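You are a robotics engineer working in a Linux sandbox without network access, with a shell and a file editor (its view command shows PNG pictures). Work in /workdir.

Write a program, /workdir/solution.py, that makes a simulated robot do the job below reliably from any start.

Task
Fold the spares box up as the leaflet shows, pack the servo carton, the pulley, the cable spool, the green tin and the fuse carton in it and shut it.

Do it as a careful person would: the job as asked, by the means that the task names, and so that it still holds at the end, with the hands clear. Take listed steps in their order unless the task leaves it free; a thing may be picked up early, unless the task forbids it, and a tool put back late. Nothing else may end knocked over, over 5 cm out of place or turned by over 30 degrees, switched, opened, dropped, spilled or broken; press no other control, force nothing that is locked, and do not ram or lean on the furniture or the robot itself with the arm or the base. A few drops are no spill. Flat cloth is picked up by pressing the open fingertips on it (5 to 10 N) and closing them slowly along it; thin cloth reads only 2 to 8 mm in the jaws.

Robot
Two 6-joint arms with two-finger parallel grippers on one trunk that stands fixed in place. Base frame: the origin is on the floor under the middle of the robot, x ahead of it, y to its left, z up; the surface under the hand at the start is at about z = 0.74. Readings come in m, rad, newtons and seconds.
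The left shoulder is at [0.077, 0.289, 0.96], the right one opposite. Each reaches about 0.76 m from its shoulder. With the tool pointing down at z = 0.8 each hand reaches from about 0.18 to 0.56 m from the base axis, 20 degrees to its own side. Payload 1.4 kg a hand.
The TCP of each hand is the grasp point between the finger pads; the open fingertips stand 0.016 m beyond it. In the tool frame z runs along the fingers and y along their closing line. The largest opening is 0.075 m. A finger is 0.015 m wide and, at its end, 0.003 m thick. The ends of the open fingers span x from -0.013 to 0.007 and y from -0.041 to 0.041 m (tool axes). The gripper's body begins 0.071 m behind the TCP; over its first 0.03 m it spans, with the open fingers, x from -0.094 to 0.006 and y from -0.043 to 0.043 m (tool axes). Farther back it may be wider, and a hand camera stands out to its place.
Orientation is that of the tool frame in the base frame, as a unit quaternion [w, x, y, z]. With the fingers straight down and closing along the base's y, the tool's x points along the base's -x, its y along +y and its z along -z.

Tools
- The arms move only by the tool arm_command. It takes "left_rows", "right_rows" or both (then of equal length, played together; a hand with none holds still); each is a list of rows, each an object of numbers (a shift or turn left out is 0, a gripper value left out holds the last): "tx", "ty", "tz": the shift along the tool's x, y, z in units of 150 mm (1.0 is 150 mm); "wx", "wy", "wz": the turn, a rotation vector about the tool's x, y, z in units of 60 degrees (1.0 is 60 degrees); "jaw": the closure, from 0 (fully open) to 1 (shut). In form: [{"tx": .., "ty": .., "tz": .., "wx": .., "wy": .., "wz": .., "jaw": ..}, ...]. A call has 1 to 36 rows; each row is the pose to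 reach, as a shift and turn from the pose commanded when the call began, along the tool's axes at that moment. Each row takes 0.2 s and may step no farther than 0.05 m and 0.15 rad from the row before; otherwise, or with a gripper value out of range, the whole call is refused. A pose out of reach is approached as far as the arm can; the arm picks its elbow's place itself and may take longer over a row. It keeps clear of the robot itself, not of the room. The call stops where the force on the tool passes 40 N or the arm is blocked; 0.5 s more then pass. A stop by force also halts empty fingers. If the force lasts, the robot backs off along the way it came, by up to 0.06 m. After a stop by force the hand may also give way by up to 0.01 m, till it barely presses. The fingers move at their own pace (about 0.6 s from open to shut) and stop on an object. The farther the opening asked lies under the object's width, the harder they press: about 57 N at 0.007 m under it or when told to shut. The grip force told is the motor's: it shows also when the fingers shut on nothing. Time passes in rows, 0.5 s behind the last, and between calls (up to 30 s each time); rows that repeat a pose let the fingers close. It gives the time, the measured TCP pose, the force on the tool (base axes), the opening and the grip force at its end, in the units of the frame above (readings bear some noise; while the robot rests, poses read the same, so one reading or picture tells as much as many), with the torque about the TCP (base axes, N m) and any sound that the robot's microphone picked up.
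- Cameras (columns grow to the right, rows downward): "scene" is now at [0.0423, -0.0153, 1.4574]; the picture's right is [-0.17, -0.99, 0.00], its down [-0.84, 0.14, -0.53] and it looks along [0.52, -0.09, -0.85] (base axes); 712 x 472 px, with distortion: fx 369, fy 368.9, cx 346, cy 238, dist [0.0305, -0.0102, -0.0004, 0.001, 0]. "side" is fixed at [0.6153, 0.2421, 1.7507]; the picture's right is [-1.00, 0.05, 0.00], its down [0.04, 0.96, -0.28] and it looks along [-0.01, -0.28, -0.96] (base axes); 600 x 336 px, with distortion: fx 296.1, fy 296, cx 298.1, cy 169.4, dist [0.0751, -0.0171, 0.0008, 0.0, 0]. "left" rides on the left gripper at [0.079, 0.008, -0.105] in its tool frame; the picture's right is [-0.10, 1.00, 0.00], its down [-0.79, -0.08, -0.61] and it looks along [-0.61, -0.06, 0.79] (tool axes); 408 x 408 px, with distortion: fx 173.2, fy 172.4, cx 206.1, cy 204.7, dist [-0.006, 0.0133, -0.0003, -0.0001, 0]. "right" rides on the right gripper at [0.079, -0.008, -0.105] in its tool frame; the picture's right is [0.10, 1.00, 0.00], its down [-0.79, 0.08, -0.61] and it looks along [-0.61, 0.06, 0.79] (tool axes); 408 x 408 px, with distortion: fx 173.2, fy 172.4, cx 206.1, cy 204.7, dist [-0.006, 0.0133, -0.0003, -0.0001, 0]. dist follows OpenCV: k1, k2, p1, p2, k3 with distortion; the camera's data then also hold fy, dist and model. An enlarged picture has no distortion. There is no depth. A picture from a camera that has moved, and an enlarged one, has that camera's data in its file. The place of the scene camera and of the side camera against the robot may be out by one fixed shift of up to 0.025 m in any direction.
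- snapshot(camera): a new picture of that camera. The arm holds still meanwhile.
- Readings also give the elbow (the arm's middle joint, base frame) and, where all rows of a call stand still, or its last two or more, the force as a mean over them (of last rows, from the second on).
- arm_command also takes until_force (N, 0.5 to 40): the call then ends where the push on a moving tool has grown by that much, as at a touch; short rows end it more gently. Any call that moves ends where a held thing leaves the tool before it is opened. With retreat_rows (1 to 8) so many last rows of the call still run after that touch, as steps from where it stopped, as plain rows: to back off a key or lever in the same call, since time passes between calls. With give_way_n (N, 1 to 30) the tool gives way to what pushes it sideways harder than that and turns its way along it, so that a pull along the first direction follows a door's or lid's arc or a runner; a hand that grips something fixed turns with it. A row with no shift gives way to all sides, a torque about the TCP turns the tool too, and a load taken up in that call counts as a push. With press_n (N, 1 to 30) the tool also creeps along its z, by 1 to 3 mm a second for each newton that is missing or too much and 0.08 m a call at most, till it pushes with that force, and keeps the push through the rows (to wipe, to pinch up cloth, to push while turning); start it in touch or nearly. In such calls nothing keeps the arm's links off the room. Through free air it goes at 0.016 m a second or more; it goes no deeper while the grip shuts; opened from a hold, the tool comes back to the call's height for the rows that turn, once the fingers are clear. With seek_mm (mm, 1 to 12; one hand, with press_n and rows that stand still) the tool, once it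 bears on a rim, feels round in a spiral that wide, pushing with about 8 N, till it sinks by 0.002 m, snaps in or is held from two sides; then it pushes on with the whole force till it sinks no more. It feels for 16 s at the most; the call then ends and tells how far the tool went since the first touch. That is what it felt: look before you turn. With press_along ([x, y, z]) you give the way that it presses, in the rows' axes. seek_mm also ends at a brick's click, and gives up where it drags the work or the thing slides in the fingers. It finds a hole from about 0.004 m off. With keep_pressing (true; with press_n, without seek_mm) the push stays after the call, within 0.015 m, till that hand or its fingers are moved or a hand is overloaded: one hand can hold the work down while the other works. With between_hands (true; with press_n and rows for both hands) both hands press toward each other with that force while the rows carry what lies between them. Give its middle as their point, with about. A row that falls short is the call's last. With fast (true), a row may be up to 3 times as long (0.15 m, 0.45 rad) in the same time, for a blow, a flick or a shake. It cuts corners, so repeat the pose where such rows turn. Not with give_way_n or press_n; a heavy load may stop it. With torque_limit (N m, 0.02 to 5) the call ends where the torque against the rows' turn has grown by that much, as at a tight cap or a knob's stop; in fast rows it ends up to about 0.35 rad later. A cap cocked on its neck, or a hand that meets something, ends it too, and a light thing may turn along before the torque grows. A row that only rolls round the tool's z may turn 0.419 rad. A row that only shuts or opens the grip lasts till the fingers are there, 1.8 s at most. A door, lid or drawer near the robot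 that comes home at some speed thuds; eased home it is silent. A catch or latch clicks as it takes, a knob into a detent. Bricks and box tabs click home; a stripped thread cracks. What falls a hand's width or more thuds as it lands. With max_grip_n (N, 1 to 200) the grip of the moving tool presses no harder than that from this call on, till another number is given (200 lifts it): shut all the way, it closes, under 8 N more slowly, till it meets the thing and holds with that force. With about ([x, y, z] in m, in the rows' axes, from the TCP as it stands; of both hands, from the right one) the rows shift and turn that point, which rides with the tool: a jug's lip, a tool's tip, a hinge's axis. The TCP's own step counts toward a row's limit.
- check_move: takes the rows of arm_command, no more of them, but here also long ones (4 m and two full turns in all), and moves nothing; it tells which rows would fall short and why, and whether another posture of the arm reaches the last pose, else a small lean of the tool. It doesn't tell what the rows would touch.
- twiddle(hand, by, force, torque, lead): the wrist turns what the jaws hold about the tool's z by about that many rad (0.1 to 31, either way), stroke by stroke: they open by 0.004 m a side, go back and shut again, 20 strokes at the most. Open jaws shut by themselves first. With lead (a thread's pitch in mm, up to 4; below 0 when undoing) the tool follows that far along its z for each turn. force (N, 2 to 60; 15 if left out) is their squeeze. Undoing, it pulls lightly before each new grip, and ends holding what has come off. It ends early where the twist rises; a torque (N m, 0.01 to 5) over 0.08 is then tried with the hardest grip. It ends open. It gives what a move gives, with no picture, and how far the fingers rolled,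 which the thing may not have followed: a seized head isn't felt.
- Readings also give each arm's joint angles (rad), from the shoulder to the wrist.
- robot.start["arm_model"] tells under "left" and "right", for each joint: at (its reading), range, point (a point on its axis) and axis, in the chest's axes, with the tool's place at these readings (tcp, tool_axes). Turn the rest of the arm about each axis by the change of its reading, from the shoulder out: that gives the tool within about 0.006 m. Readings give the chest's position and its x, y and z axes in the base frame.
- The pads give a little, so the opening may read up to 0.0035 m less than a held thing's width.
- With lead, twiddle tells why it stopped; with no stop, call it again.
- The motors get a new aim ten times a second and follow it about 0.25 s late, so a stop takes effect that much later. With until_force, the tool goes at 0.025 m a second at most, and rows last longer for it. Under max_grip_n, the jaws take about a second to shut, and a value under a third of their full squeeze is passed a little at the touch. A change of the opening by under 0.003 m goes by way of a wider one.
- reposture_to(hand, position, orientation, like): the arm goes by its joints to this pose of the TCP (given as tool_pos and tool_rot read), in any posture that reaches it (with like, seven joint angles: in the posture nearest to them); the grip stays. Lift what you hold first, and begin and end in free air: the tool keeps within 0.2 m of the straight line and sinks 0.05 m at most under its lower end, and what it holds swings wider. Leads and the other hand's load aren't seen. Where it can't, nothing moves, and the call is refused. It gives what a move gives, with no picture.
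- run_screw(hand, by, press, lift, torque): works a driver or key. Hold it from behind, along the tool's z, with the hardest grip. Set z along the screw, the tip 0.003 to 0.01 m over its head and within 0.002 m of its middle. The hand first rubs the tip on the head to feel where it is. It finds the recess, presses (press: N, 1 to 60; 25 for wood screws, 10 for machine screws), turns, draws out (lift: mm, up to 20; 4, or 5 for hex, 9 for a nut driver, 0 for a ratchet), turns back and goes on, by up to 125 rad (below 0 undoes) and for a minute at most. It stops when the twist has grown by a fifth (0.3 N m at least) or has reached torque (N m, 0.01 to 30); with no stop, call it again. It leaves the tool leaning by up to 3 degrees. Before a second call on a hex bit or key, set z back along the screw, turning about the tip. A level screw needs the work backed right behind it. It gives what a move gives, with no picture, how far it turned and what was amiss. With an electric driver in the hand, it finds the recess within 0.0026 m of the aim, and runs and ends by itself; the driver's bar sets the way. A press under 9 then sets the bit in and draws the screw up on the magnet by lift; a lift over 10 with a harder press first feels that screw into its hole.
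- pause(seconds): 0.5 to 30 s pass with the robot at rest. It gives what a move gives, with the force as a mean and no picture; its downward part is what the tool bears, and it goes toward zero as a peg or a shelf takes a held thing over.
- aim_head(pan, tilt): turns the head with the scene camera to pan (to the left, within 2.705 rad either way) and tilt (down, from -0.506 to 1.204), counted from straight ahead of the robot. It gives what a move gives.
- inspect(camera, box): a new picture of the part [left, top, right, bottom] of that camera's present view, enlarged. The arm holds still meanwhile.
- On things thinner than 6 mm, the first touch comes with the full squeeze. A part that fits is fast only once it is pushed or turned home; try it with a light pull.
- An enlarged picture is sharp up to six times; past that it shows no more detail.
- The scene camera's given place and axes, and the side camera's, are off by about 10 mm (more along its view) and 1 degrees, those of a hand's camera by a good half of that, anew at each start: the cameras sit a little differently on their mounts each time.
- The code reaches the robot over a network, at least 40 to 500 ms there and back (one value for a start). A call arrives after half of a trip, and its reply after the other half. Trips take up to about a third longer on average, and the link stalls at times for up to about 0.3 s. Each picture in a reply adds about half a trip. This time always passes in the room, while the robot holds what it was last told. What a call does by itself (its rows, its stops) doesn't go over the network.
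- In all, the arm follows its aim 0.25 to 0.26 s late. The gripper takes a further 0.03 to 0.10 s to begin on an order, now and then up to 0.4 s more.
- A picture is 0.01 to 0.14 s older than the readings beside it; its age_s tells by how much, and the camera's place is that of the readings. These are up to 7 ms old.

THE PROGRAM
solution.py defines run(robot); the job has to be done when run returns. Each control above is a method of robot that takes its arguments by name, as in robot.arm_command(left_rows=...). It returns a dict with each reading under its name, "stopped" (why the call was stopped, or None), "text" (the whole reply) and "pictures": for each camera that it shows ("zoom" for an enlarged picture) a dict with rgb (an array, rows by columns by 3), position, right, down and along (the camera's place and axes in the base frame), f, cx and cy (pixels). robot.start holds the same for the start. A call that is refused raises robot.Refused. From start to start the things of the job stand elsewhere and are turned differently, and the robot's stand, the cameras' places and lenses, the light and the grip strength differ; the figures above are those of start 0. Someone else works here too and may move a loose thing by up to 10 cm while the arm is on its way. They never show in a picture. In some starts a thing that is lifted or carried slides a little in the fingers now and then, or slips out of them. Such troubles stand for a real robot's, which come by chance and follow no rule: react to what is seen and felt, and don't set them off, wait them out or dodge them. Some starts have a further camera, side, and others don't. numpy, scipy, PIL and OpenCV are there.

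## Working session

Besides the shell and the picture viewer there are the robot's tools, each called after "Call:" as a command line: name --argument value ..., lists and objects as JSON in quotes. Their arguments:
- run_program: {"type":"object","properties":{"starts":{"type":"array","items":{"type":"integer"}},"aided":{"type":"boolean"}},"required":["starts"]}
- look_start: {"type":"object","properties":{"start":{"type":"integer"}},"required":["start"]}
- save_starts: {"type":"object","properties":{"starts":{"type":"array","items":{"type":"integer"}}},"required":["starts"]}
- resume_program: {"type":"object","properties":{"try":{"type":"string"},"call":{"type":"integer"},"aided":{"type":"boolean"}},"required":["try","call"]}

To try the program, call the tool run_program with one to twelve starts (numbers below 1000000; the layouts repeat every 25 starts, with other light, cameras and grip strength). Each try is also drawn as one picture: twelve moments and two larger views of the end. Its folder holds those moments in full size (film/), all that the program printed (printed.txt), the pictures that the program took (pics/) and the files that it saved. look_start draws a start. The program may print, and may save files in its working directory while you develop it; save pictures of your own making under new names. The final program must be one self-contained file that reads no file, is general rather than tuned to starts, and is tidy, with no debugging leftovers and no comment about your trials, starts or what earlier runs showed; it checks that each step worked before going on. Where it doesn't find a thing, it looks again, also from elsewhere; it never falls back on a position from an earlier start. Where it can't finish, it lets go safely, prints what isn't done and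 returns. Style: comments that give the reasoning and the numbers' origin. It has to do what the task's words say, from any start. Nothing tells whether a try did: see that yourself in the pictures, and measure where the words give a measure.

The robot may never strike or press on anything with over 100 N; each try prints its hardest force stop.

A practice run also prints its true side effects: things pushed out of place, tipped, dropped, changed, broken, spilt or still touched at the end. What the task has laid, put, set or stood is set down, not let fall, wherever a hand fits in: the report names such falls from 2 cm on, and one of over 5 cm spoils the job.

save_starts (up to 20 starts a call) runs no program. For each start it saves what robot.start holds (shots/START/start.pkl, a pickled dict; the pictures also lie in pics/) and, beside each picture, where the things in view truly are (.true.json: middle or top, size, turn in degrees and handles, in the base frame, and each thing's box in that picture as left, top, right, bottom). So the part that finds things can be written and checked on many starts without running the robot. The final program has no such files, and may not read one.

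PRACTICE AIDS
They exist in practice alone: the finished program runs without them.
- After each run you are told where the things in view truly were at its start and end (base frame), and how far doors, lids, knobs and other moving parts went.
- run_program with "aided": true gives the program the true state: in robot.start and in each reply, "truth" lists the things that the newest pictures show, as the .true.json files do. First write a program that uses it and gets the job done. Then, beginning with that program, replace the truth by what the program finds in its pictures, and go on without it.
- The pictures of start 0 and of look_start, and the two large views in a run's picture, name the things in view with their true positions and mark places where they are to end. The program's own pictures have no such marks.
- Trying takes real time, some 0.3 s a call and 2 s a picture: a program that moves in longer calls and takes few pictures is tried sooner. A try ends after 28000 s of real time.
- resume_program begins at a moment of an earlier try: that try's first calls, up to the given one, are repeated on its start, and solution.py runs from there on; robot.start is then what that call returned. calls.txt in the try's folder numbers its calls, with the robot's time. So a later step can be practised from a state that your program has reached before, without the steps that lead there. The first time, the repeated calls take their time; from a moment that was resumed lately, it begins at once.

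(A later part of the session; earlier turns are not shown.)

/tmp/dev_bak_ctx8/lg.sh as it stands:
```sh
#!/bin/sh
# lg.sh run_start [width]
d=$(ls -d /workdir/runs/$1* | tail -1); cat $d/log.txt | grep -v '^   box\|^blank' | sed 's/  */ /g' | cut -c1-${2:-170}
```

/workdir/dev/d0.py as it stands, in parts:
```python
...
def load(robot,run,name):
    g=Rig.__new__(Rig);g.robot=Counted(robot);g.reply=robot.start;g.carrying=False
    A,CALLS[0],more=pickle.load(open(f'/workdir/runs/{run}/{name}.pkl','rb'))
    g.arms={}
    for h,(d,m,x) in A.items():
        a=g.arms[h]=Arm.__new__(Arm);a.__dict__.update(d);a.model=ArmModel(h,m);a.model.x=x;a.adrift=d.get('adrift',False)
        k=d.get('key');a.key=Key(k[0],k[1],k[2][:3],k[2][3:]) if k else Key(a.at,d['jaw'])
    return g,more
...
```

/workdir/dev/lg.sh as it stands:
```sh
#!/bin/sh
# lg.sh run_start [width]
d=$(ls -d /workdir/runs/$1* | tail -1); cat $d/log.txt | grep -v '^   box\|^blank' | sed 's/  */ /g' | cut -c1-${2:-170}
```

View /workdir/dev/a.png

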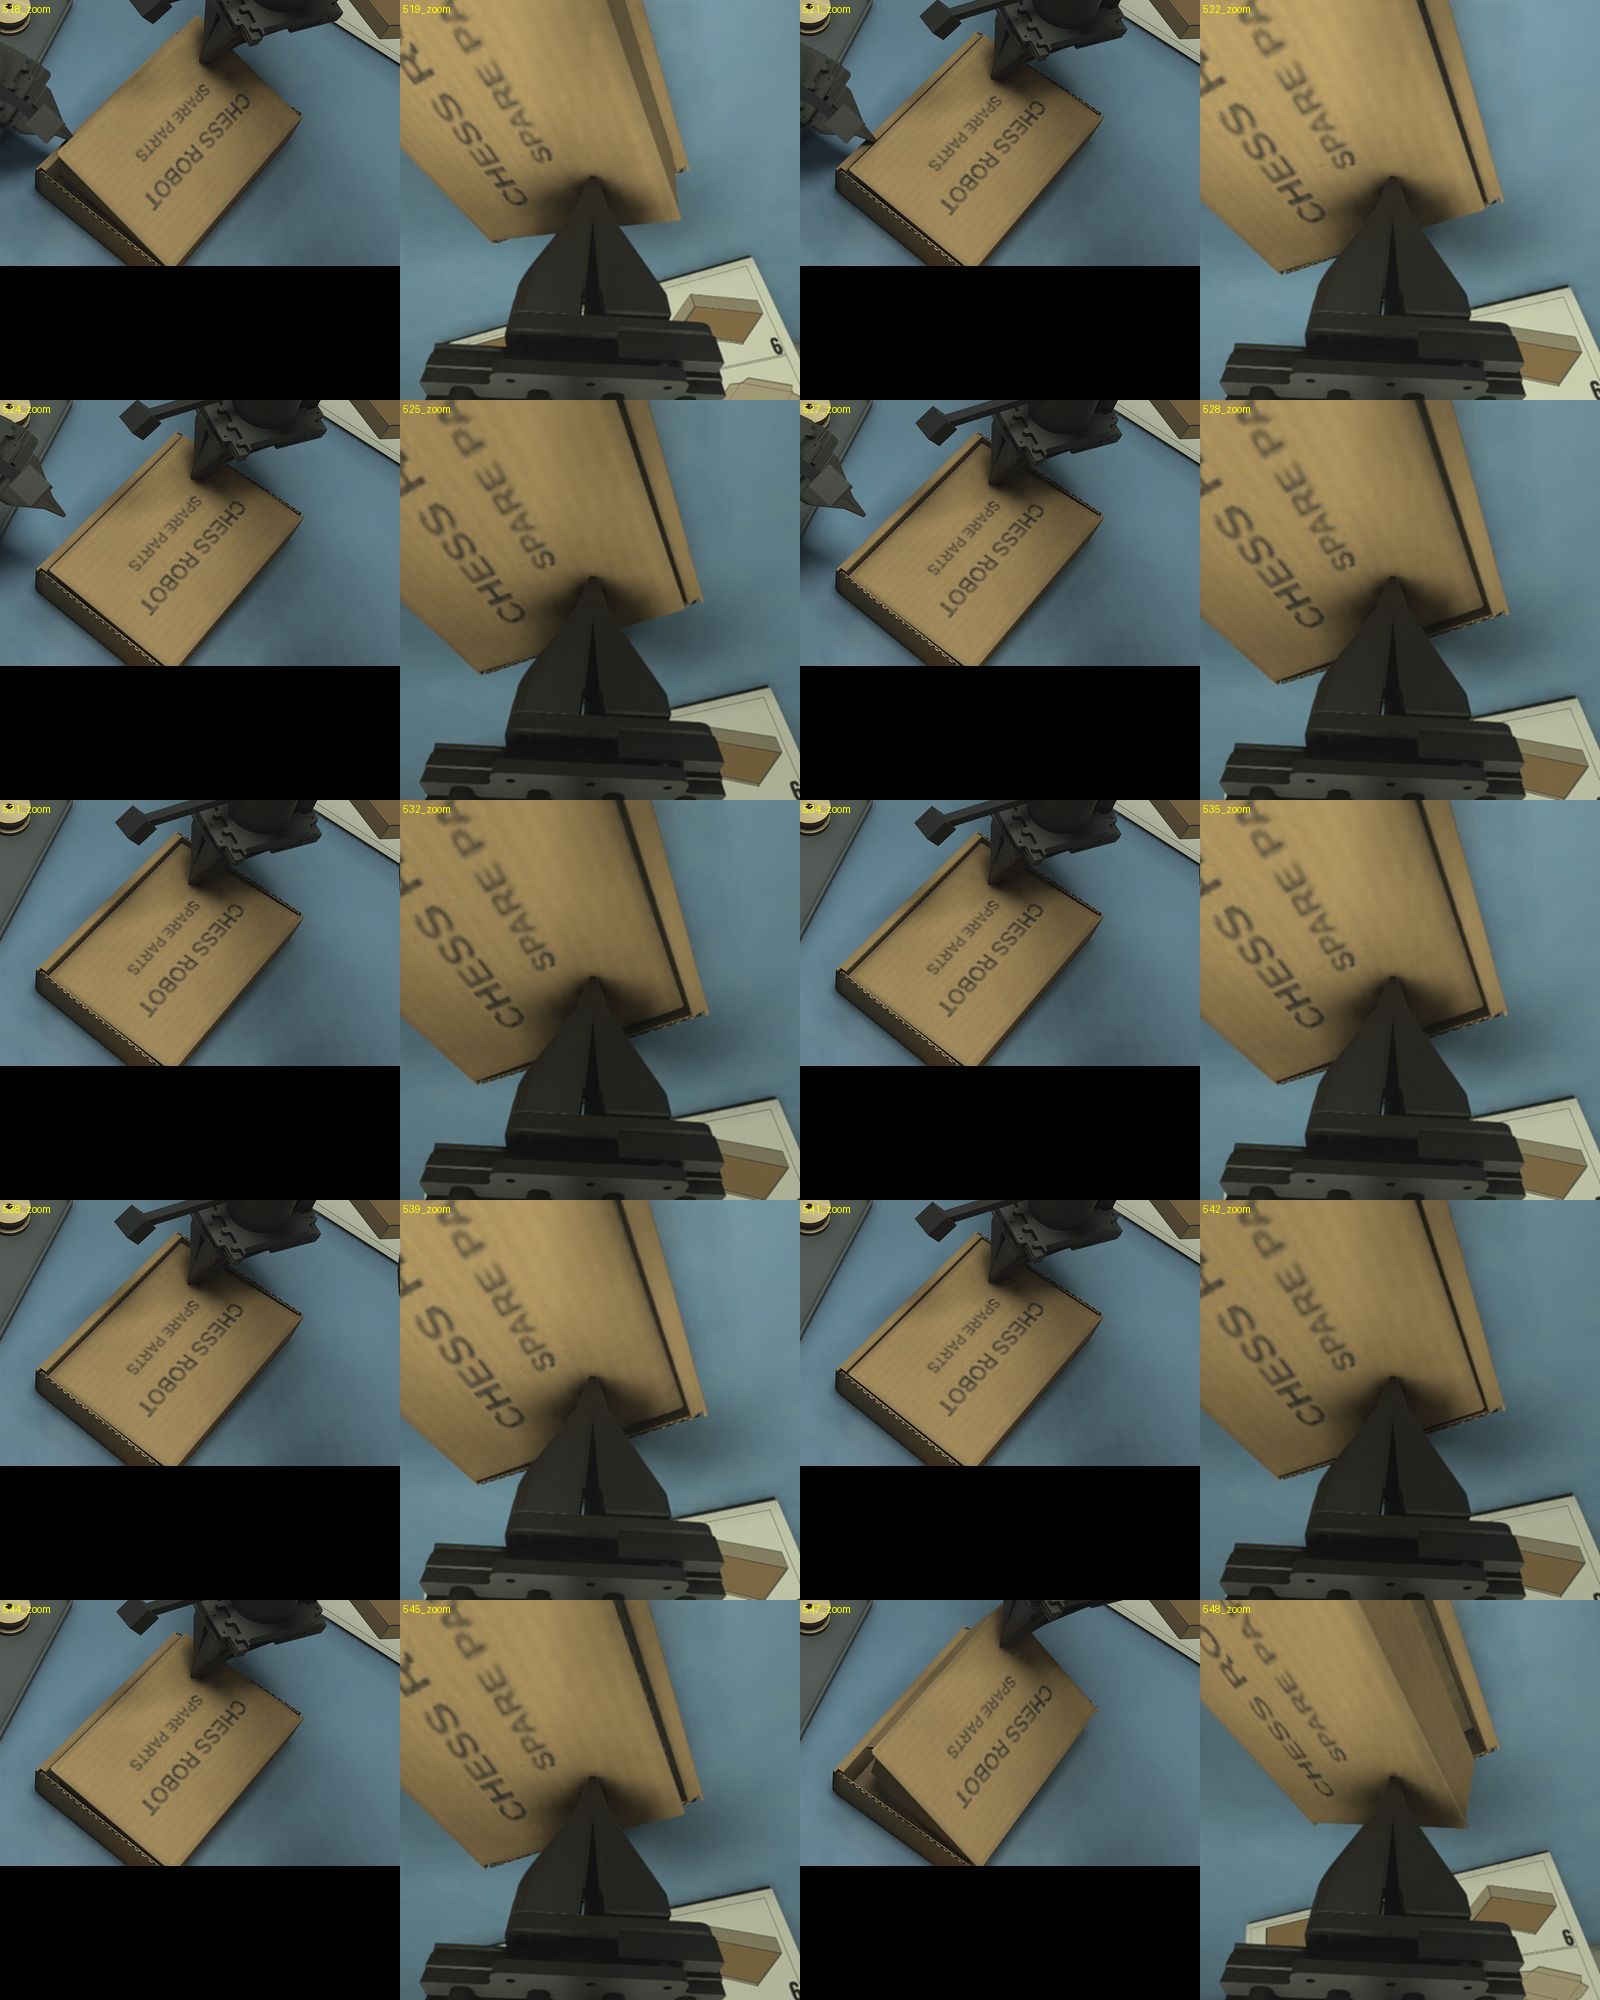

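```bash
cd /workdir/dev; python3 - <<'E'
import pickle,glob,json
f=glob.glob('/workdir/shots/13/pics/*scene*.true.json')[0]
d=json.load(open(f))
L=d if isinstance(d,list) else d.get('things',d)
for t in L:
    if 'box' in t['name'] : print({k:v for k,v in t.items() if k not in('box',)})
E
cat p3_rig.py
```

```text
{'name': 'spares box', 'centre': [0.272, -0.216, 0.741], 'size': [0.223, 0.153, 0.003], 'yaw': -134.0, 'tilt': 0, 'foot_top_z': [0.74, 0.743]}
{'name': 'spares box inside', 'top': [0.273, -0.217, 0.743], 'size': [0.196, 0.116], 'yaw': -134.0}
{'name': 'spares box left side', 'centre': [0.365, -0.119, 0.741], 'moves': 'turns', 'axis': [0.72, -0.69, 0.0], 'pivot': [0.349, -0.136, 0.741], 'now': 0.0, 'shut_open': [90.0, 0.0]}
{'name': 'spares box left back ear', 'centre': [0.436, -0.188, 0.741], 'handles': [[0.443, -0.208, 0.741]], 'moves': 'turns', 'axis': [-0.69, -0.72, 0.0], 'pivot': [0.418, -0.17, 0.741], 'now': 0.0, 'shut_open': [90.0, 0.0]}
{'name': 'spares box back wall', 'centre': [0.344, -0.285, 0.741], 'moves': 'turns', 'axis': [-0.69, -0.72, 0.0], 'pivot': [0.327, -0.269, 0.741], 'now': -0.0, 'shut_open': [90.0, 0.0]}
{'name': 'spares box left front ear', 'centre': [0.292, -0.049, 0.741], 'handles': [[0.269, -0.04, 0.741]], 'moves': 'turns', 'axis': [0.69, 0.72, 0.0], 'pivot': [0.313, -0.068, 0.741], 'now': -0.0, 'shut_open': [90.0, 0.0]}
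{'name': 'spares box front wall', 'centre': [0.201, -0.147, 0.741], 'moves': 'turns', 'axis': [0.69, 0.72, 0.0], 'pivot': [0.217, -0.163, 0.741], 'now': -0.0, 'shut_open': [90.0, 0.0]}
{'name': 'spares box left lid wing', 'centre': [0.499, -0.263, 0.741], 'handles': [[0.515, -0.261, 0.741]], 'moves': 'turns', 'axis': [0.72, -0.69, 0.0], 'pivot': [0.486, -0.273, 0.741], 'now': 0.0, 'shut_open': [90.0, 0.0]}
{'name': 'spares box wall top', 'centre': [0.182, -0.129, 0.741], 'moves': 'turns', 'axis': [0.69, 0.72, 0.0], 'pivot': [0.184, -0.132, 0.741], 'now': -0.0, 'shut_open': [90.0, 0.0]}
{'name': 'spares box lid', 'centre': [0.411, -0.35, 0.741], 'moves': 'turns', 'axis': [-0.69, -0.72, 0.0], 'pivot': [0.36, -0.3, 0.741], 'now': 0.0, 'shut_open': [90.0, 0.0]}
{'name': 'spares box inner wall', 'centre': [0.164, -0.112, 0.741], 'handles': [[0.153, -0.102, 0.741]], 'moves': 'turns', 'axis': [0.69, 0.72, 0.0], 'pivot': [0.18, -0.127, 0.741], 'now': 0.0, 'shut_open': [90.0, 0.0]}

# ---------------------------------------------------------------- moving

def from_quaternion(w, x, y, z):
    v = np.array([x, y, z]) * math.copysign(1.0, w)
    s = np.linalg.norm(v)
    return from_rotvec(v / max(s, 1e-9) * 2 * math.atan2(s, abs(w)))


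def to_quaternion(R):
    w = to_rotvec(R)
    angle = np.linalg.norm(w)
    return [math.cos(angle / 2), *map(float, w / max(angle, 1e-9) * math.sin(angle / 2))]


def fractions(legs, mm, deg):
    """Equal parts that cut every leg (a pair of poses) into steps no longer than these."""
    steps = [gap(a, b) for a, b in legs]
    n = max(1, *(math.ceil(max(np.linalg.norm(d[:3]) / mm, math.degrees(np.linalg.norm(d[3:])) / deg) - 1e-3) for d in steps))
    return np.arange(1, n + 1) / n


class Key:
    """A state of a hand: its true tool pose, its opening, and the force (N) and torque (N mm, about
    the tool's origin) that it is to put on the work, in base axes."""

    def __init__(self, T, jaw=None, force=(0, 0, 0), torque=(0, 0, 0), at=None):
        self.T, self.jaw = T, jaw
        self.load = np.r_[force, np.add(torque, 0 if at is None else cross(at - T[:3, 3], force))].astype(float)

    def with_jaw(self, jaw):
        return Key(self.T, jaw, self.load[:3], self.load[3:])

    def within(self, frame):
        """This key, given in a frame, in the base frame."""
        return Key(frame @ self.T, self.jaw, frame[:3, :3] @ self.load[:3], frame[:3, :3] @ self.load[3:])

    def raised(self, mm):
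        """The same pose higher up, and without its load."""
        return Key(pose(UP * mm) @ self.T, self.jaw)

    def towards(self, other, s):
        load = self.load + s * (other.load - self.load)
        return Key(blend(self.T, other.T, s), self.jaw + s * (other.jaw - self.jaw), load[:3], load[3:])


class Arm:
    """One arm's state. 'key' is what was last asked of it and 'sent' the pose that the controller
    holds for that. The joints are springs, so a load is asked for by sending each joint that much
    further; 'trim' is a further joint offset that makes up for friction."""

    STIFFNESS = np.array([80.0, 80.0, 80.0, 10.0, 10.0, 10.0]) * 1000

    def __init__(self, hand, start):
        self.hand = hand
        self.read(start)
        self.model = ArmModel(hand, inverse(self.told) @ Picture(start['pictures'][hand]).told)
        self.sent, self.trim, self.key = self.told, np.zeros(6), Key(self.at, self.width)
        self.adrift = False

    def read(self, reply):
        h = self.hand
        self.told = pose(np.array(reply[h + '_tool_pos']) * 1000, from_quaternion(*reply[h + '_tool_rot'])) @ pose(TIP)
        # The pose is given with more digits than the joint angles are.
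        self.q = joints_for(h, self.told)
        self.force = np.array(reply.get(h + '_mean force', reply[h + '_ft_force']))
        self.torque = np.array(reply[h + '_wrist_torque']) * 1000
        self.width = reply[h + '_grip_width'] * 1000

    @property
    def at(self):
        return self.model.tool(self.q)

    @property
    def camera(self):
        return self.at @ self.model.lens()

    @property
    def lag(self):
        return float(np.linalg.norm((self.key.T - self.at)[:3, 3]))

    @classmethod
    def spring(cls, hand, q, force, torque):
        """How much further the joints have to be sent to bear a load."""
        T, p, a = chain(hand, q)
        return (a * (cross(T[..., None, :3, 3] - p, force[..., None, :]) + torque[..., None, :])).sum(-1) / cls.STIFFNESS

    def order(self, key):
        """The pose to send for a key."""
        q = self.model.readings_for(key.T)
        q = q + self.trim + self.spring(self.hand, q, key.load[:3], key.load[3:])
        if min(slack(q), slack(self.model.joints_for(key.T))) < -0.03:
            raise Failed(f'the {self.hand} arm cannot reach {np.round(key.T[:3, 3])}')
        return chain(self.hand, q)[0]


class Rig:
    """The robot, moved in true (calibrated) coordinates."""

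    def __init__(self, robot):
        self.robot = robot
        self.arms = {hand: Arm(hand, robot.start) for hand in SIDE}
        self.reply, self.clicks, self.carrying = robot.start, 0, False

    def __getitem__(self, hand):
        return self.arms[hand]

    def take(self, reply):
        self.reply = reply
        self.clicks += sum(line.count('click') for line in reply['text'].splitlines() if line.startswith('heard'))
        for arm in self.arms.values():
            arm.read(reply)
        return reply['stopped']

    def pause(self, seconds=0.5):
        self.take(self.robot.pause(seconds=seconds))

    def picture(self, camera):
        return Picture(self.robot.snapshot(camera=camera)['pictures'][camera])

    def zoom(self, camera, box):
        return Picture(self.robot.inspect(camera=camera, box=[int(v) for v in box])['pictures']['zoom'])

    def play(self, paths, step=20.0, turn=7.0, hold=0, **options):
        """Runs the hands through their lists of keys or poses (hand -> list, equally long) together.

        Each leg is cut into rows of at most step mm and turn degrees, and within the controller's
        own limit for a row (50 mm, 0.15 rad). Returns why it stopped, or None.
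        """
        rows = {h: [(self[h].sent, self[h].key)] for h in paths}
        for keys in zip(*paths.values()):
            keys = [k if isinstance(k, Key) else Key(k) for k in keys]
            legs = {h: (rows[h][-1][1], k.with_jaw(rows[h][-1][1].jaw if k.jaw is None else k.jaw)) for h, k in zip(paths, keys)}
            for s in fractions([(a.T, b.T) for a, b in legs.values()], step, turn):
                goals = {h: a.towards(b, s) for h, (a, b) in legs.items()}
                ends = {h: (rows[h][-1][0], self[h].order(key)) for h, key in goals.items()}
                for part in fractions(ends.values(), 46.0, 8.4):
                    for h, (a, b) in ends.items():
                        rows[h].append((blend(a, b, part), goals[h]))
        return self.send({h: r[1:] + r[-1:] * hold for h, r in rows.items()}, **options)

    def send(self, rows, **options):
        for i in range(0, len(next(iter(rows.values()))), 36):
            part, args = {h: r[i:i + 36] for h, r in rows.items()}, {}
            for h, r in part.items():
                tcp = pose(-TIP)
                steps = [np.r_[gap(self[h].sent @ tcp, T @ tcp) / np.repeat([150.0, math.pi / 3], 3), np.clip(1 - key.jaw / 75, 0, 1)]
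                         for T, key in r]
                args[h + '_rows'] = [dict(zip(('tx', 'ty', 'tz', 'wx', 'wy', 'wz', 'jaw'), map(float, s))) for s in steps]
            stopped = self.take(self.robot.arm_command(**args, **options))
            if stopped:
                # After a stop the controller holds both hands about where they are.
                idle = {h: [arm.key] for h, arm in self.arms.items() if h not in rows and arm.key.load.any()}
                for arm in self.arms.values():
                    arm.sent, arm.trim, arm.key = arm.told, np.zeros(6), Key(arm.at, arm.key.jaw)
                    arm.adrift = True
                # Card that gives way in the fingers is reported as a lost thing; the move then just goes on.
                lost = re.search(r'row (\d+).*left the tool', stopped)
                if not lost or self.carrying or (idle and self.play(idle, hold=1)):
                    return stopped
                for h, r in part.items():
                    self[h].key.jaw = r[int(lost[1]) - 1][1].jaw
                return self.play({h: [key for _, key in r[i + int(lost[1]) - 1:]] for h, r in rows.items()}, **options)
            # A row that falls short ends the call, and the controller then holds a pose somewhere near it.
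            short = re.search(r'out of reach[^:]*: row (\d+)', self.reply['text'])
            for h, r in part.items():
                self[h].sent, self[h].key = r[int(short[1]) - 1 if short else -1]
                self[h].adrift |= bool(short)
            if short:
                return 'out of reach'
        return None

    def move(self, hand, *keys, **options):
        return self.play({hand: keys}, **options)

    def settle(self, hand, within=1.5):
        """Makes up for the joints' friction, which leaves a free hand up to 10 mm short of its key."""
        arm = self[hand]
        for _ in range(3):
            if arm.lag < within:
                break
            arm.trim += np.clip(arm.model.readings_for(arm.key.T) - arm.q, -0.04, 0.04)
            self.move(hand, arm.key, hold=1)

    def grip(self, hand, jaw, rows=3, **options):
        return self.send({hand: [(self[hand].sent, self[hand].key.with_jaw(jaw))] * rows}, **options)

    def jump(self, hand, T):
        """Goes by the joints to a pose in free air; the controller's pose is known exactly after it."""
        arm = self[hand]
        arm.trim, key = np.zeros(6), Key(T, arm.key.jaw)
        sent = arm.order(key)
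        try:
            stopped = self.take(self.robot.reposture_to(hand=hand, position=[float(v) / 1000 for v in apply(sent, -TIP)],
                                                        orientation=to_quaternion(sent[:3, :3])))
        except self.robot.Refused:
            return 'refused'
        arm.sent, arm.key = (arm.told, Key(arm.at, key.jaw)) if stopped else (sent, key)
        arm.adrift = bool(stopped)
        return stopped
```

```bash
cd /workdir/dev; sed -n 80,110p p4_room.py; cat p8_pack.py; cat t23.py base.py; ./lg.sh 066_start10 130 | awk '/^== back/{p=1} p' | grep 'tipped\|left at\|bw=' | head -12
```

```text
    evidence = np.clip(1 - 2 * np.abs(warmth - 1), 0, 1) - np.clip(-1.5 * warmth, 0, 1)
    middle, yaws = (np.array([450.0, 0]), np.arange(-180, 180, 4)) if near is None else (near[:2, 3], yaw_of(near) + np.arange(-45, 46, 3))
    k, shift, score = best_match(evidence, [shadow(camera, on_table(*middle, yaw), angles) for yaw in yaws], middle, 450 if near is None else 160)
    return on_table(*(middle + shift), yaws[k]) if score > 0.3 else None


def match_tray(evidence, middle, yaws, reach):
    shapes = [(np.abs((CELLS - middle) @ rot(UP, yaw)[:2, :2]) < TRAY / 2).all(-1) for yaw in yaws]
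    k, shift, score = best_match(evidence, shapes, middle, reach)
    return on_table(*(middle + shift), yaws[k]) if score > 0.6 else None


def find_tray(picture, camera, near):
    """The tray's pose within 130 mm and 40 degrees of where it was, as what isn't blue there; or None."""
    tint = picture.tint()
    if (tint < -0.12).sum() < 300:
        return None
    evidence = from_above(picture, camera, np.clip(1.5 - 2.5 * tint / np.median(tint[tint < -0.12]), -1, 1), z=TABLE_Z + TRAY_RIM / 2)
    return match_tray(evidence, np.round(near[:2, 3] / CELL) * CELL, yaw_of(near) + np.arange(-40, 41, 2), 130)


class Prism:
    """An upright block whose outline is a rectangle with round corners."""

    def __init__(self, T, size, top, corner=0.0):
        self.back, self.half, self.top, self.corner = inverse(T), np.divide(size, 2) - corner, top, corner

    def within(self, frame):
        prism = copy.copy(self)
        prism.back = self.back @ inverse(frame)
        return prism

    # ------------------------------------------------------------ packing

    def spy(self, hand, names, near, reach):
        """Looks for things in the hand camera's free view; returns those that it finds."""
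        camera, picture = self.rig[hand].camera, self.rig.zoom(hand, FREE_VIEW)
        found = {}
        for name in names:
            T, score = find_thing(picture, camera, name, near, reach)
            log('   spy', name, ints([*T[:2, 3], yaw_of(T)]), round(score, 2))
            if score > 0.55:
                # On the bare table it stands lower than the plane that it was matched on.
                top = TABLE_Z + THINGS[name].size[2]
                T[:2, 3] += (T - camera)[:2, 3] * (TRAY_FLOOR - self.floor_under(T)) / (camera[2, 3] - top)
                found[name] = T
        return found, picture

    def in_box(self, T):
        return bool((np.abs(apply(inverse(self.box), T[:3, 3])[:2]) < (HALF_W, HALF_D)).all())

    def floor_under(self, T):
        on_tray = self.tray is not None and loaded_tray(self.tray).distance(T[:3, 3]) < 0
        return TRAY_FLOOR if on_tray else CARD if self.in_box(T) else 0.0

    def find_things(self):
        """Finds the tray and all that isn't packed yet: on the tray, where it was last, and then all around."""
        missing = [name for name in THINGS if name not in self.packed]
        tray = on_table(550, 100, 0) if self.tray is None else self.tray
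        spots = [tray[:3, 3], *(self.things[name][:3, 3] for name in missing if name in self.things and not self.floor_under(self.things[name])),
                 *apply(tray, [[0, 90, 0], [0, -90, 0]]), self.box[:3, 3], (tray + self.box)[:3, 3] / 2,
                 *(tray[:3, 3] + 190 * direction for direction in COMPASS[::2]), *(self.box[:3, 3] + 190 * direction for direction in COMPASS[::2])]
        for k, spot in enumerate(spots):
            try:
                hand = self.view(apply(inverse(self.box), spot), 260 if k else 340)
            except Failed:
                continue
            if not k:
                self.measure_tray(hand, tray)
            found = self.spy(hand, missing, spot, 250)[0]
            self.things.update(found)
            missing = [name for name in missing if name not in found]
            if not missing:
                return
        raise Failed(f'the {missing[0]} cannot be found')

    def measure_tray(self, hand, near):
        tray = find_tray(self.rig.picture(hand), self.rig[hand].camera, near)
        log('   tray', tray is not None and ints([*tray[:2, 3], yaw_of(tray)]))
        if tray is not None:
            self.tray = tray
            self.room = self.room.having([loaded_tray(tray)])
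        return tray is not None

    def surroundings(self, but=None):
        """What the fingers have to miss near a thing: the other things, the tray's rim and the box's walls."""
        prisms = [THINGS[name].prism(self.box @ self.packed[name] if name in self.packed else T) for name, T in self.things.items() if name != but]
        for k, sign in itertools.product((0, 1), (1, -1)) if self.tray is not None and but else ():
            prisms.append(Prism(self.tray @ pose(sign * np.eye(3)[k] * (TRAY[k] / 2 - 3)), np.where(np.arange(2) == k, 6, TRAY), TRAY_RIM))
        return prisms + [wall.within(self.box) for wall in WALLS]

    def box_seen_from(self, T):
        return cKDTree(apply(inverse(T) @ self.box, box_points(self.angles).data))

    def picks(self, name, shift=None):
        """The best way for each hand and kind of grasp, as (hand, kind) -> (score, way); or after a shift of the tray."""
        T = self.things[name]
        if shift is None:
            ways = Ways(grasps(name, self.floor_under(T), T, self.surroundings(name)), self.box_seen_from(T))
        else:
            ways, T = Ways(grasps(name), box_points({})), pose(shift * (self.floor_under(T) == TRAY_FLOOR)) @ T
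        found = {}
        for hand, arm in self.rig.arms.items():
            for way, margin in zip(ways.ways, ways.margins(arm.model, self.room.having([]), T[None])[0]):
                if margin >= TIGHT and margin - way.cost > found.get((hand, way.kind), [-np.inf])[0]:
                    found[hand, way.kind] = margin - way.cost, way
        return found

    def packing(self, name, shift=None):
        """The Step for setting a thing down in the box, from a grasp that is nearly as easy as the best."""
        picks, kinds = self.picks(name, shift), {}
        enough = min(10, max((score for score, _ in picks.values()), default=0) - 3)
        for (hand, kind), (score, _) in picks.items():
            if score >= enough:
                kinds.setdefault(kind, []).append(hand)
        return Step(Ways(drops(name, kinds, self.packed), box_points(self.angles)), self.angles)

    def tray_grip(self, shift, walls):
        turned = self.tray[:3, :3].T @ shift
        things = [THINGS[name].prism(inverse(self.tray) @ T) for name, T in self.things.items() if name not in self.packed]
        return choose(self.rig, self.room.having([]), self.tray, Ways(rim_grips(turned, things), walls))

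    def get_ready(self):
        """Finds the things, slides the box to where they can all go in, and draws the tray nearer if some are out of reach."""
        self.find_things()
        self.home = self.home if self.drawn else self.tray
        for name, T in self.things.items():
            # What has fallen into the box is left there if the fingers cannot get at it.
            if name not in self.packed and self.in_box(T) and not self.picks(name):
                self.packed[name] = inverse(self.box) @ T
                self.done.add(name)
        loose = {name: T for name, T in self.things.items() if name not in self.packed}
        if not loose or (self.packed and all(self.packing(name).choose(self.rig, self.room, self.box) for name in loose)):
            return
        slides = Slides(self.rig, self.room, self.box, self.angles, slide_grips(self.angles, (0, -30, 30), (0,)))
        lid, tried, best = plan_step('lid', self.angles), [], None
        for shift in [np.zeros(3)] if self.tray is None else pulls(self.rig, self.room, self.tray, loose):
            if any(np.linalg.norm(shift - before) < 55 for before in tried):
                continue
            # Even the raised lid has to keep off the tray and its track, and off that of the hand on its rim.
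            reserved = [Prism(pose(shift * part) @ self.tray, TRAY, 200) for part in (0, 0.5, 1) if self.tray is not None]
            if shift.any():
                grip = self.tray_grip(shift, box_points({}))
                if grip is None:
                    continue
                reserved.append(Sweep([self.tray @ key.T for key in grip.way.keys], 30))
            room = self.room.having(reserved=self.room.reserved + reserved)
            path, scores = best_place(self.rig, room, slides, [self.packing(name, shift) for name in loose], [lid], 0.004)
            log('pull', ints(shift), ints(scores))
            tried.append(shift)
            if scores.min() > (best[0] + 2 if best else -np.inf):
                best = scores.min(), shift, path, room
            if len(tried) == 5 or (best and best[0] > 10):
                break
        if best is None:
            raise Failed('the things and the box cannot be brought within reach of one hand')
        _, shift, path, room = best
        self.slide(path)
        self.room = room
        if shift.any():
            self.draw_tray(shift)
            self.find_things()

    def draw_tray(self, shift):
        rig, choice = self.rig, self.tray_grip(shift, self.box_seen_from(self.tray))
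        if choice is None:
            raise Failed('no hand can get at the tray')
        hand, keys = choice.hand, [key.within(self.tray) for key in choice.way.keys]
        log('== draw', hand, round(choice.score), ints(shift))
        self.park(other(hand))
        self.go(hand, keys[0])
        rig.move(hand, keys[1].raised(22), hold=1)
        rig.settle(hand)
        rig.move(hand, keys[1].raised(0), keys[1], step=6, hold=1)
        rig.grip(hand, 0, 6, max_grip_n=200)
        T(self, hand, 'rim')
        if not 1 < rig[hand].width < 12:
            raise Failed("the fingers missed the tray's rim")
        start, self.drawn = rig[hand].at, True
        stopped = rig.move(hand, *[key.with_jaw(0) for key in keys[2:4]], step=12, hold=1)
        if not stopped:
            rig.settle(hand, 4)
        T(self, hand, 'drawn')
        moved = pose((rig[hand].at - start)[:3, 3] * [1, 1, 0])
        self.things.update({name: moved @ T_ for name, T_ in self.things.items() if self.floor_under(T_) == TRAY_FLOOR})
        self.tray = moved @ self.tray
        self.room = self.room.having([loaded_tray(self.tray)])
        rig[hand].trim = np.zeros(6)
        rig.move(hand, Key(rig[hand].at))
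        self.let_go(hand, 30, 45)
        if stopped:
            raise Failed('the tray would not slide')

    def put_back_tray(self):
        for _ in range(4):
            seen = self.drawn and self.measure_tray(self.view(apply(inverse(self.box), self.tray[:3, 3]), 340), self.tray)
            if not self.drawn or (seen and np.linalg.norm((self.home - self.tray)[:3, 3]) < 18):
                self.drawn, self.room = False, self.room.having(reserved=[])
                return
            self.draw_tray((self.home - self.tray)[:3, 3])
        raise Failed('the tray is not back in its place')

    def pick(self, name, hand, kind):
        """Comes over a thing, follows it if it has been moved, and lifts it. Returns the grasp's key in the base frame."""
        rig, arm = self.rig, self.rig[hand]
        self.park(other(hand))
        for _ in range(4):
            before = self.things[name]
            way = self.picks(name).get((hand, kind), [0, None])[1]
            if way is None:
                raise Failed(f'the {name} is out of reach')
            self.go(hand, way.keys[0].within(before))
            seen = self.spy(hand, [name], before[:3, 3], 130)[0].get(name)
            if seen is None:
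                raise Failed(f'the {name} is not where it was')
            turn = wrap(2 * (yaw_of(seen) - yaw_of(before))) / 2
            self.things[name] = on_table(*seen[:2, 3], yaw_of(before) + turn)
            if np.linalg.norm((seen - before)[:2, 3]) < 14 and abs(turn) < 10:
                break
        else:
            raise Failed(f'the {name} does not stay put')
        key = way.keys[1].within(self.things[name])
        rig.move(hand, key.raised(32), hold=1)
        rig.settle(hand)
        rig.move(hand, key, step=10, hold=1)
        if arm.lag > 12:
            raise Failed(f'the fingers met something beside the {name}')
        rig.settle(hand)
        T(self, hand, 'at ' + name)
        # The heaviest thing needs about 2 N; 25 N is ample and doesn't crush a carton.
        rig.grip(hand, 0, 6, max_grip_n=25)
        T(self, hand, 'gripped')
        if abs(arm.width + 1.5 - kind[1]) > 5:
            raise Failed(f'the fingers missed the {name}')
        return key

    def set_down(self, hand, key, width):
        """Lowers the held thing to a key and 3 mm on, so that it stands before the fingers open."""
        rig, arm = self.rig, self.rig[hand]
        rig.move(hand, key.raised(46).with_jaw(0), hold=1)
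        rig.settle(hand)
        rig.move(hand, key.raised(-3).with_jaw(0), step=8, hold=1)
        T(self, hand, 'down')
        if abs(arm.width + 1.5 - width) > 6 or arm.at[2, 3] > key.T[2, 3] + 11:
            return False
        rig.grip(hand, key.jaw, 3, max_grip_n=200)
        rig.move(hand, key, key.raised(OVER), step=12, hold=1)
        return True

    def pack(self, name, choice):
        rig, hand, arm, way, thing = self.rig, choice.hand, self.rig[choice.hand], choice.way, THINGS[name]
        key, width = self.pick(name, hand, way.kind), way.kind[1]
        load = apply(inverse(key.T) @ self.things[name], at_height(loop(thing.size[:2], thing.round, 8), self.floor_under(self.things[name])))
        try:
            rig.move(hand, key.raised(OVER if self.in_box(key.T) else LIFT).with_jaw(0), step=12, hold=1)
            T(self, hand, 'lifted')
            for _ in range(3):
                planned = self.box
                if arm.width < width - 8:
                    break
                self.go(hand, way.keys[0].within(planned).with_jaw(0), load)
                self.refresh(hand)
                if np.linalg.norm(apply(self.box, RIM[::100]) - apply(planned, RIM[::100]), axis=1).max() > 25:
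                    continue
                if self.set_down(hand, way.keys[1].within(self.box), width):
                    self.packed[name] = way.place
                    T(self, hand, 'packed ' + where(self, name))
                    return
                rig.move(hand, way.keys[0].within(self.box).with_jaw(0), step=12, hold=1)
            raise Failed(f'the {name} could not be set down in the box')
        except Failed:
            if arm.width < 15:
                self.things[name] = on_table(*arm.at[:2, 3], 0)
                raise Failed(f'the {name} slipped out of the fingers') from None
            self.go(hand, key.raised(OVER).with_jaw(0), load)
            self.set_down(hand, key, arm.width + 1.5)
            raise
exec(open('/workdir/dev/base.py').read())
for run,s,ph,name in((59,12,'floor','lid'),(59,0,'floor','lid'),(59,0,'top','front'),(59,21,'top','front'),(59,16,'top','front')):
    j,g=state(run,s,ph);j.failures={}
    if name=='lid': j.angles.update({k:92 for k in TUCKS})
    t=time.time()
    st=plan_step(name,j.angles);print(s,name,len(st.ways.ways),[len(h.ways) for h in st.helps],round(time.time()-t,1))
    c=st.choose(g,j.room,j.box);print(c and c.score,round(time.time()-t,1))
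    sl=Slides(g,j.room,j.box,j.angles,slide_grips(j.angles,(0,-30,30),(0,)))
    path,score=best_place(g,j.room,sl,[st],[],0.004);print(score,round(time.time()-t,1))
    if path is not None:
        c=st.choose(g,j.room,path[-1]);print(c.hand,c.way.shape,[(w.keys[1].T[:3,3],10*w.keys[1].T[:3,0],10*w.keys[1].T[:3,2],round(w.cost,1)) for w in c.helps])
for f in('p1_geom','p2_box','p3_rig','p4_room','p5_plan','p4_cal','p6_fold','p6_things','p7_job+p8_pack','d0','e3'):exec(compile(''.join(open('/workdir/dev/'+n+'.py').read() for n in f.split('+')),f,'exec'))
import json,time,sys
def log(*a): print(*a)
def things(s,cam='scene'): return {t['name']:t for t in json.load(open(f'/workdir/shots/{s}/pics/000_{cam}.true.json'))['things']}
def start(s): return pickle.load(open(f'/workdir/shots/{s}/start.pkl','rb'))
def survey(s):
    d=sorted(glob.glob(f'/workdir/runs/05[23]_start{s}/cal.pkl'))
    if not d: return None
    A,_,m=pickle.load(open(d[-1],'rb'))
    g=Rig.__new__(Rig);g.arms={}
    for h,(dd,mo,x) in A.items():
        a=g.arms[h]=Arm.__new__(Arm);a.__dict__.update(dd);a.model=ArmModel(h,mo);a.model.x=x;k=dd['key'];a.key=Key(k[0],k[1],k[2][:3],k[2][3:])
    ps=[]
    for p in m['pics']: q=Picture.__new__(Picture);q.__dict__.update(p);ps.append(q)
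    m['pics']=ps;m['dir']=os.path.dirname(d[-1])
    return g,m
def room_of(s,m):
    f=f'/tmp/room{s}.pkl'
    if not os.path.exists(f): pickle.dump({k:v for k,v in Room(m['pics'],m['cam'],m['B']).__dict__.items() if k not in('field','blocks')},open(f,'wb'))
    return load_room(pickle.load(open(f,'rb')))
def draw(room,B=None,angles={}):
    h=room.height;im=np.zeros(h.shape+(3,),'u1');im[room.support>0]=(200,120,60);im[np.min([b.distance(at_height(CELLS)) for b in room.blocks]+[h*0+9],axis=0)<0]=(0,200,0);im[h>=60]=(0,0,160);im[h>=150]=(0,0,255);im[h>=999]=(255,255,255)
    if B is not None: im[shadow(pose([0,0,1e6]),B,angles)>0]=(80,160,220)
    im[CELLS[...,0]<165]//=2
    return np.ascontiguousarray(im[::-1,::-1])
def sheet(ims,cols,name='a.png'):
    while len(ims)%cols: ims.append(ims[0]*0)
    cv2.imwrite('/workdir/dev/'+name,np.vstack([np.hstack(ims[i:i+cols]) for i in range(0,len(ims),cols)]))
def state(run,s,name):
    class R: start={};Refused=Exception
    j,g=job(R,run,s,name);return j,g
290 tipped 38 at(111 30 66) lag(0 -1 -1) w2.0 F(-0 -0 2) bw=31 box (340 -273 791 -20 37) 
292 tipped 76 at(111 78 80) lag(1 -0 1) w2.0 F(-1 -1 4) bw=75 box (354 -233 815 -20 75) 
294 tipped 40 at(112 32 65) lag(-0 -1 1) w2.0 F(0 0 3) bw=40 box (341 -269 791 -20 40) 
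296 left at(108 27 130) lag(2 0 6) w29.9 F(0 1 1) bw=35 box (340 -274 785 -20 35) 
307 stroke 57 at(-99 204 14) lag(-0 1 5) w46.4 F(-5 1 17) llw=56 bw=32 box (340 -278 783 -21 33) 
383 over 165 at(-40 231 6) lag(-0 -4 2) w25.7 F(-0 1 19) lf=158 bw=30 
FAILED the box does not look as it should lf=42 bw=36 box (525 -508 770 36 15)
398 holds at(-113 28 66) lag(2 1 -2) w2.3 F(-1 0 1) rlw=90 lf=69 bw=32 box (544 -531 742 36 0) 
415 tipped 0 at(111 -2 20) lag(1 2 2) w2.1 F(0 1 1) llw=90 l=-3 box (376 -378 846 0 45) 
417 left at(119 -14 88) lag(-0 -0 4) w30.0 F(-1 0 0) bw=26 box (378 -408 745 -1 2) 
431 tipped 0 at(-112 -1 24) lag(1 1 -2) w2.2 F(1 0 0) box (390 -394 812 -1 33) 
433 left at(-111 15 88) lag(-1 -1 4) w30.1 F(-0 -0 1) rbe=90 bw=29 lbe=86 box (388 -411 747 -2 4) 
```

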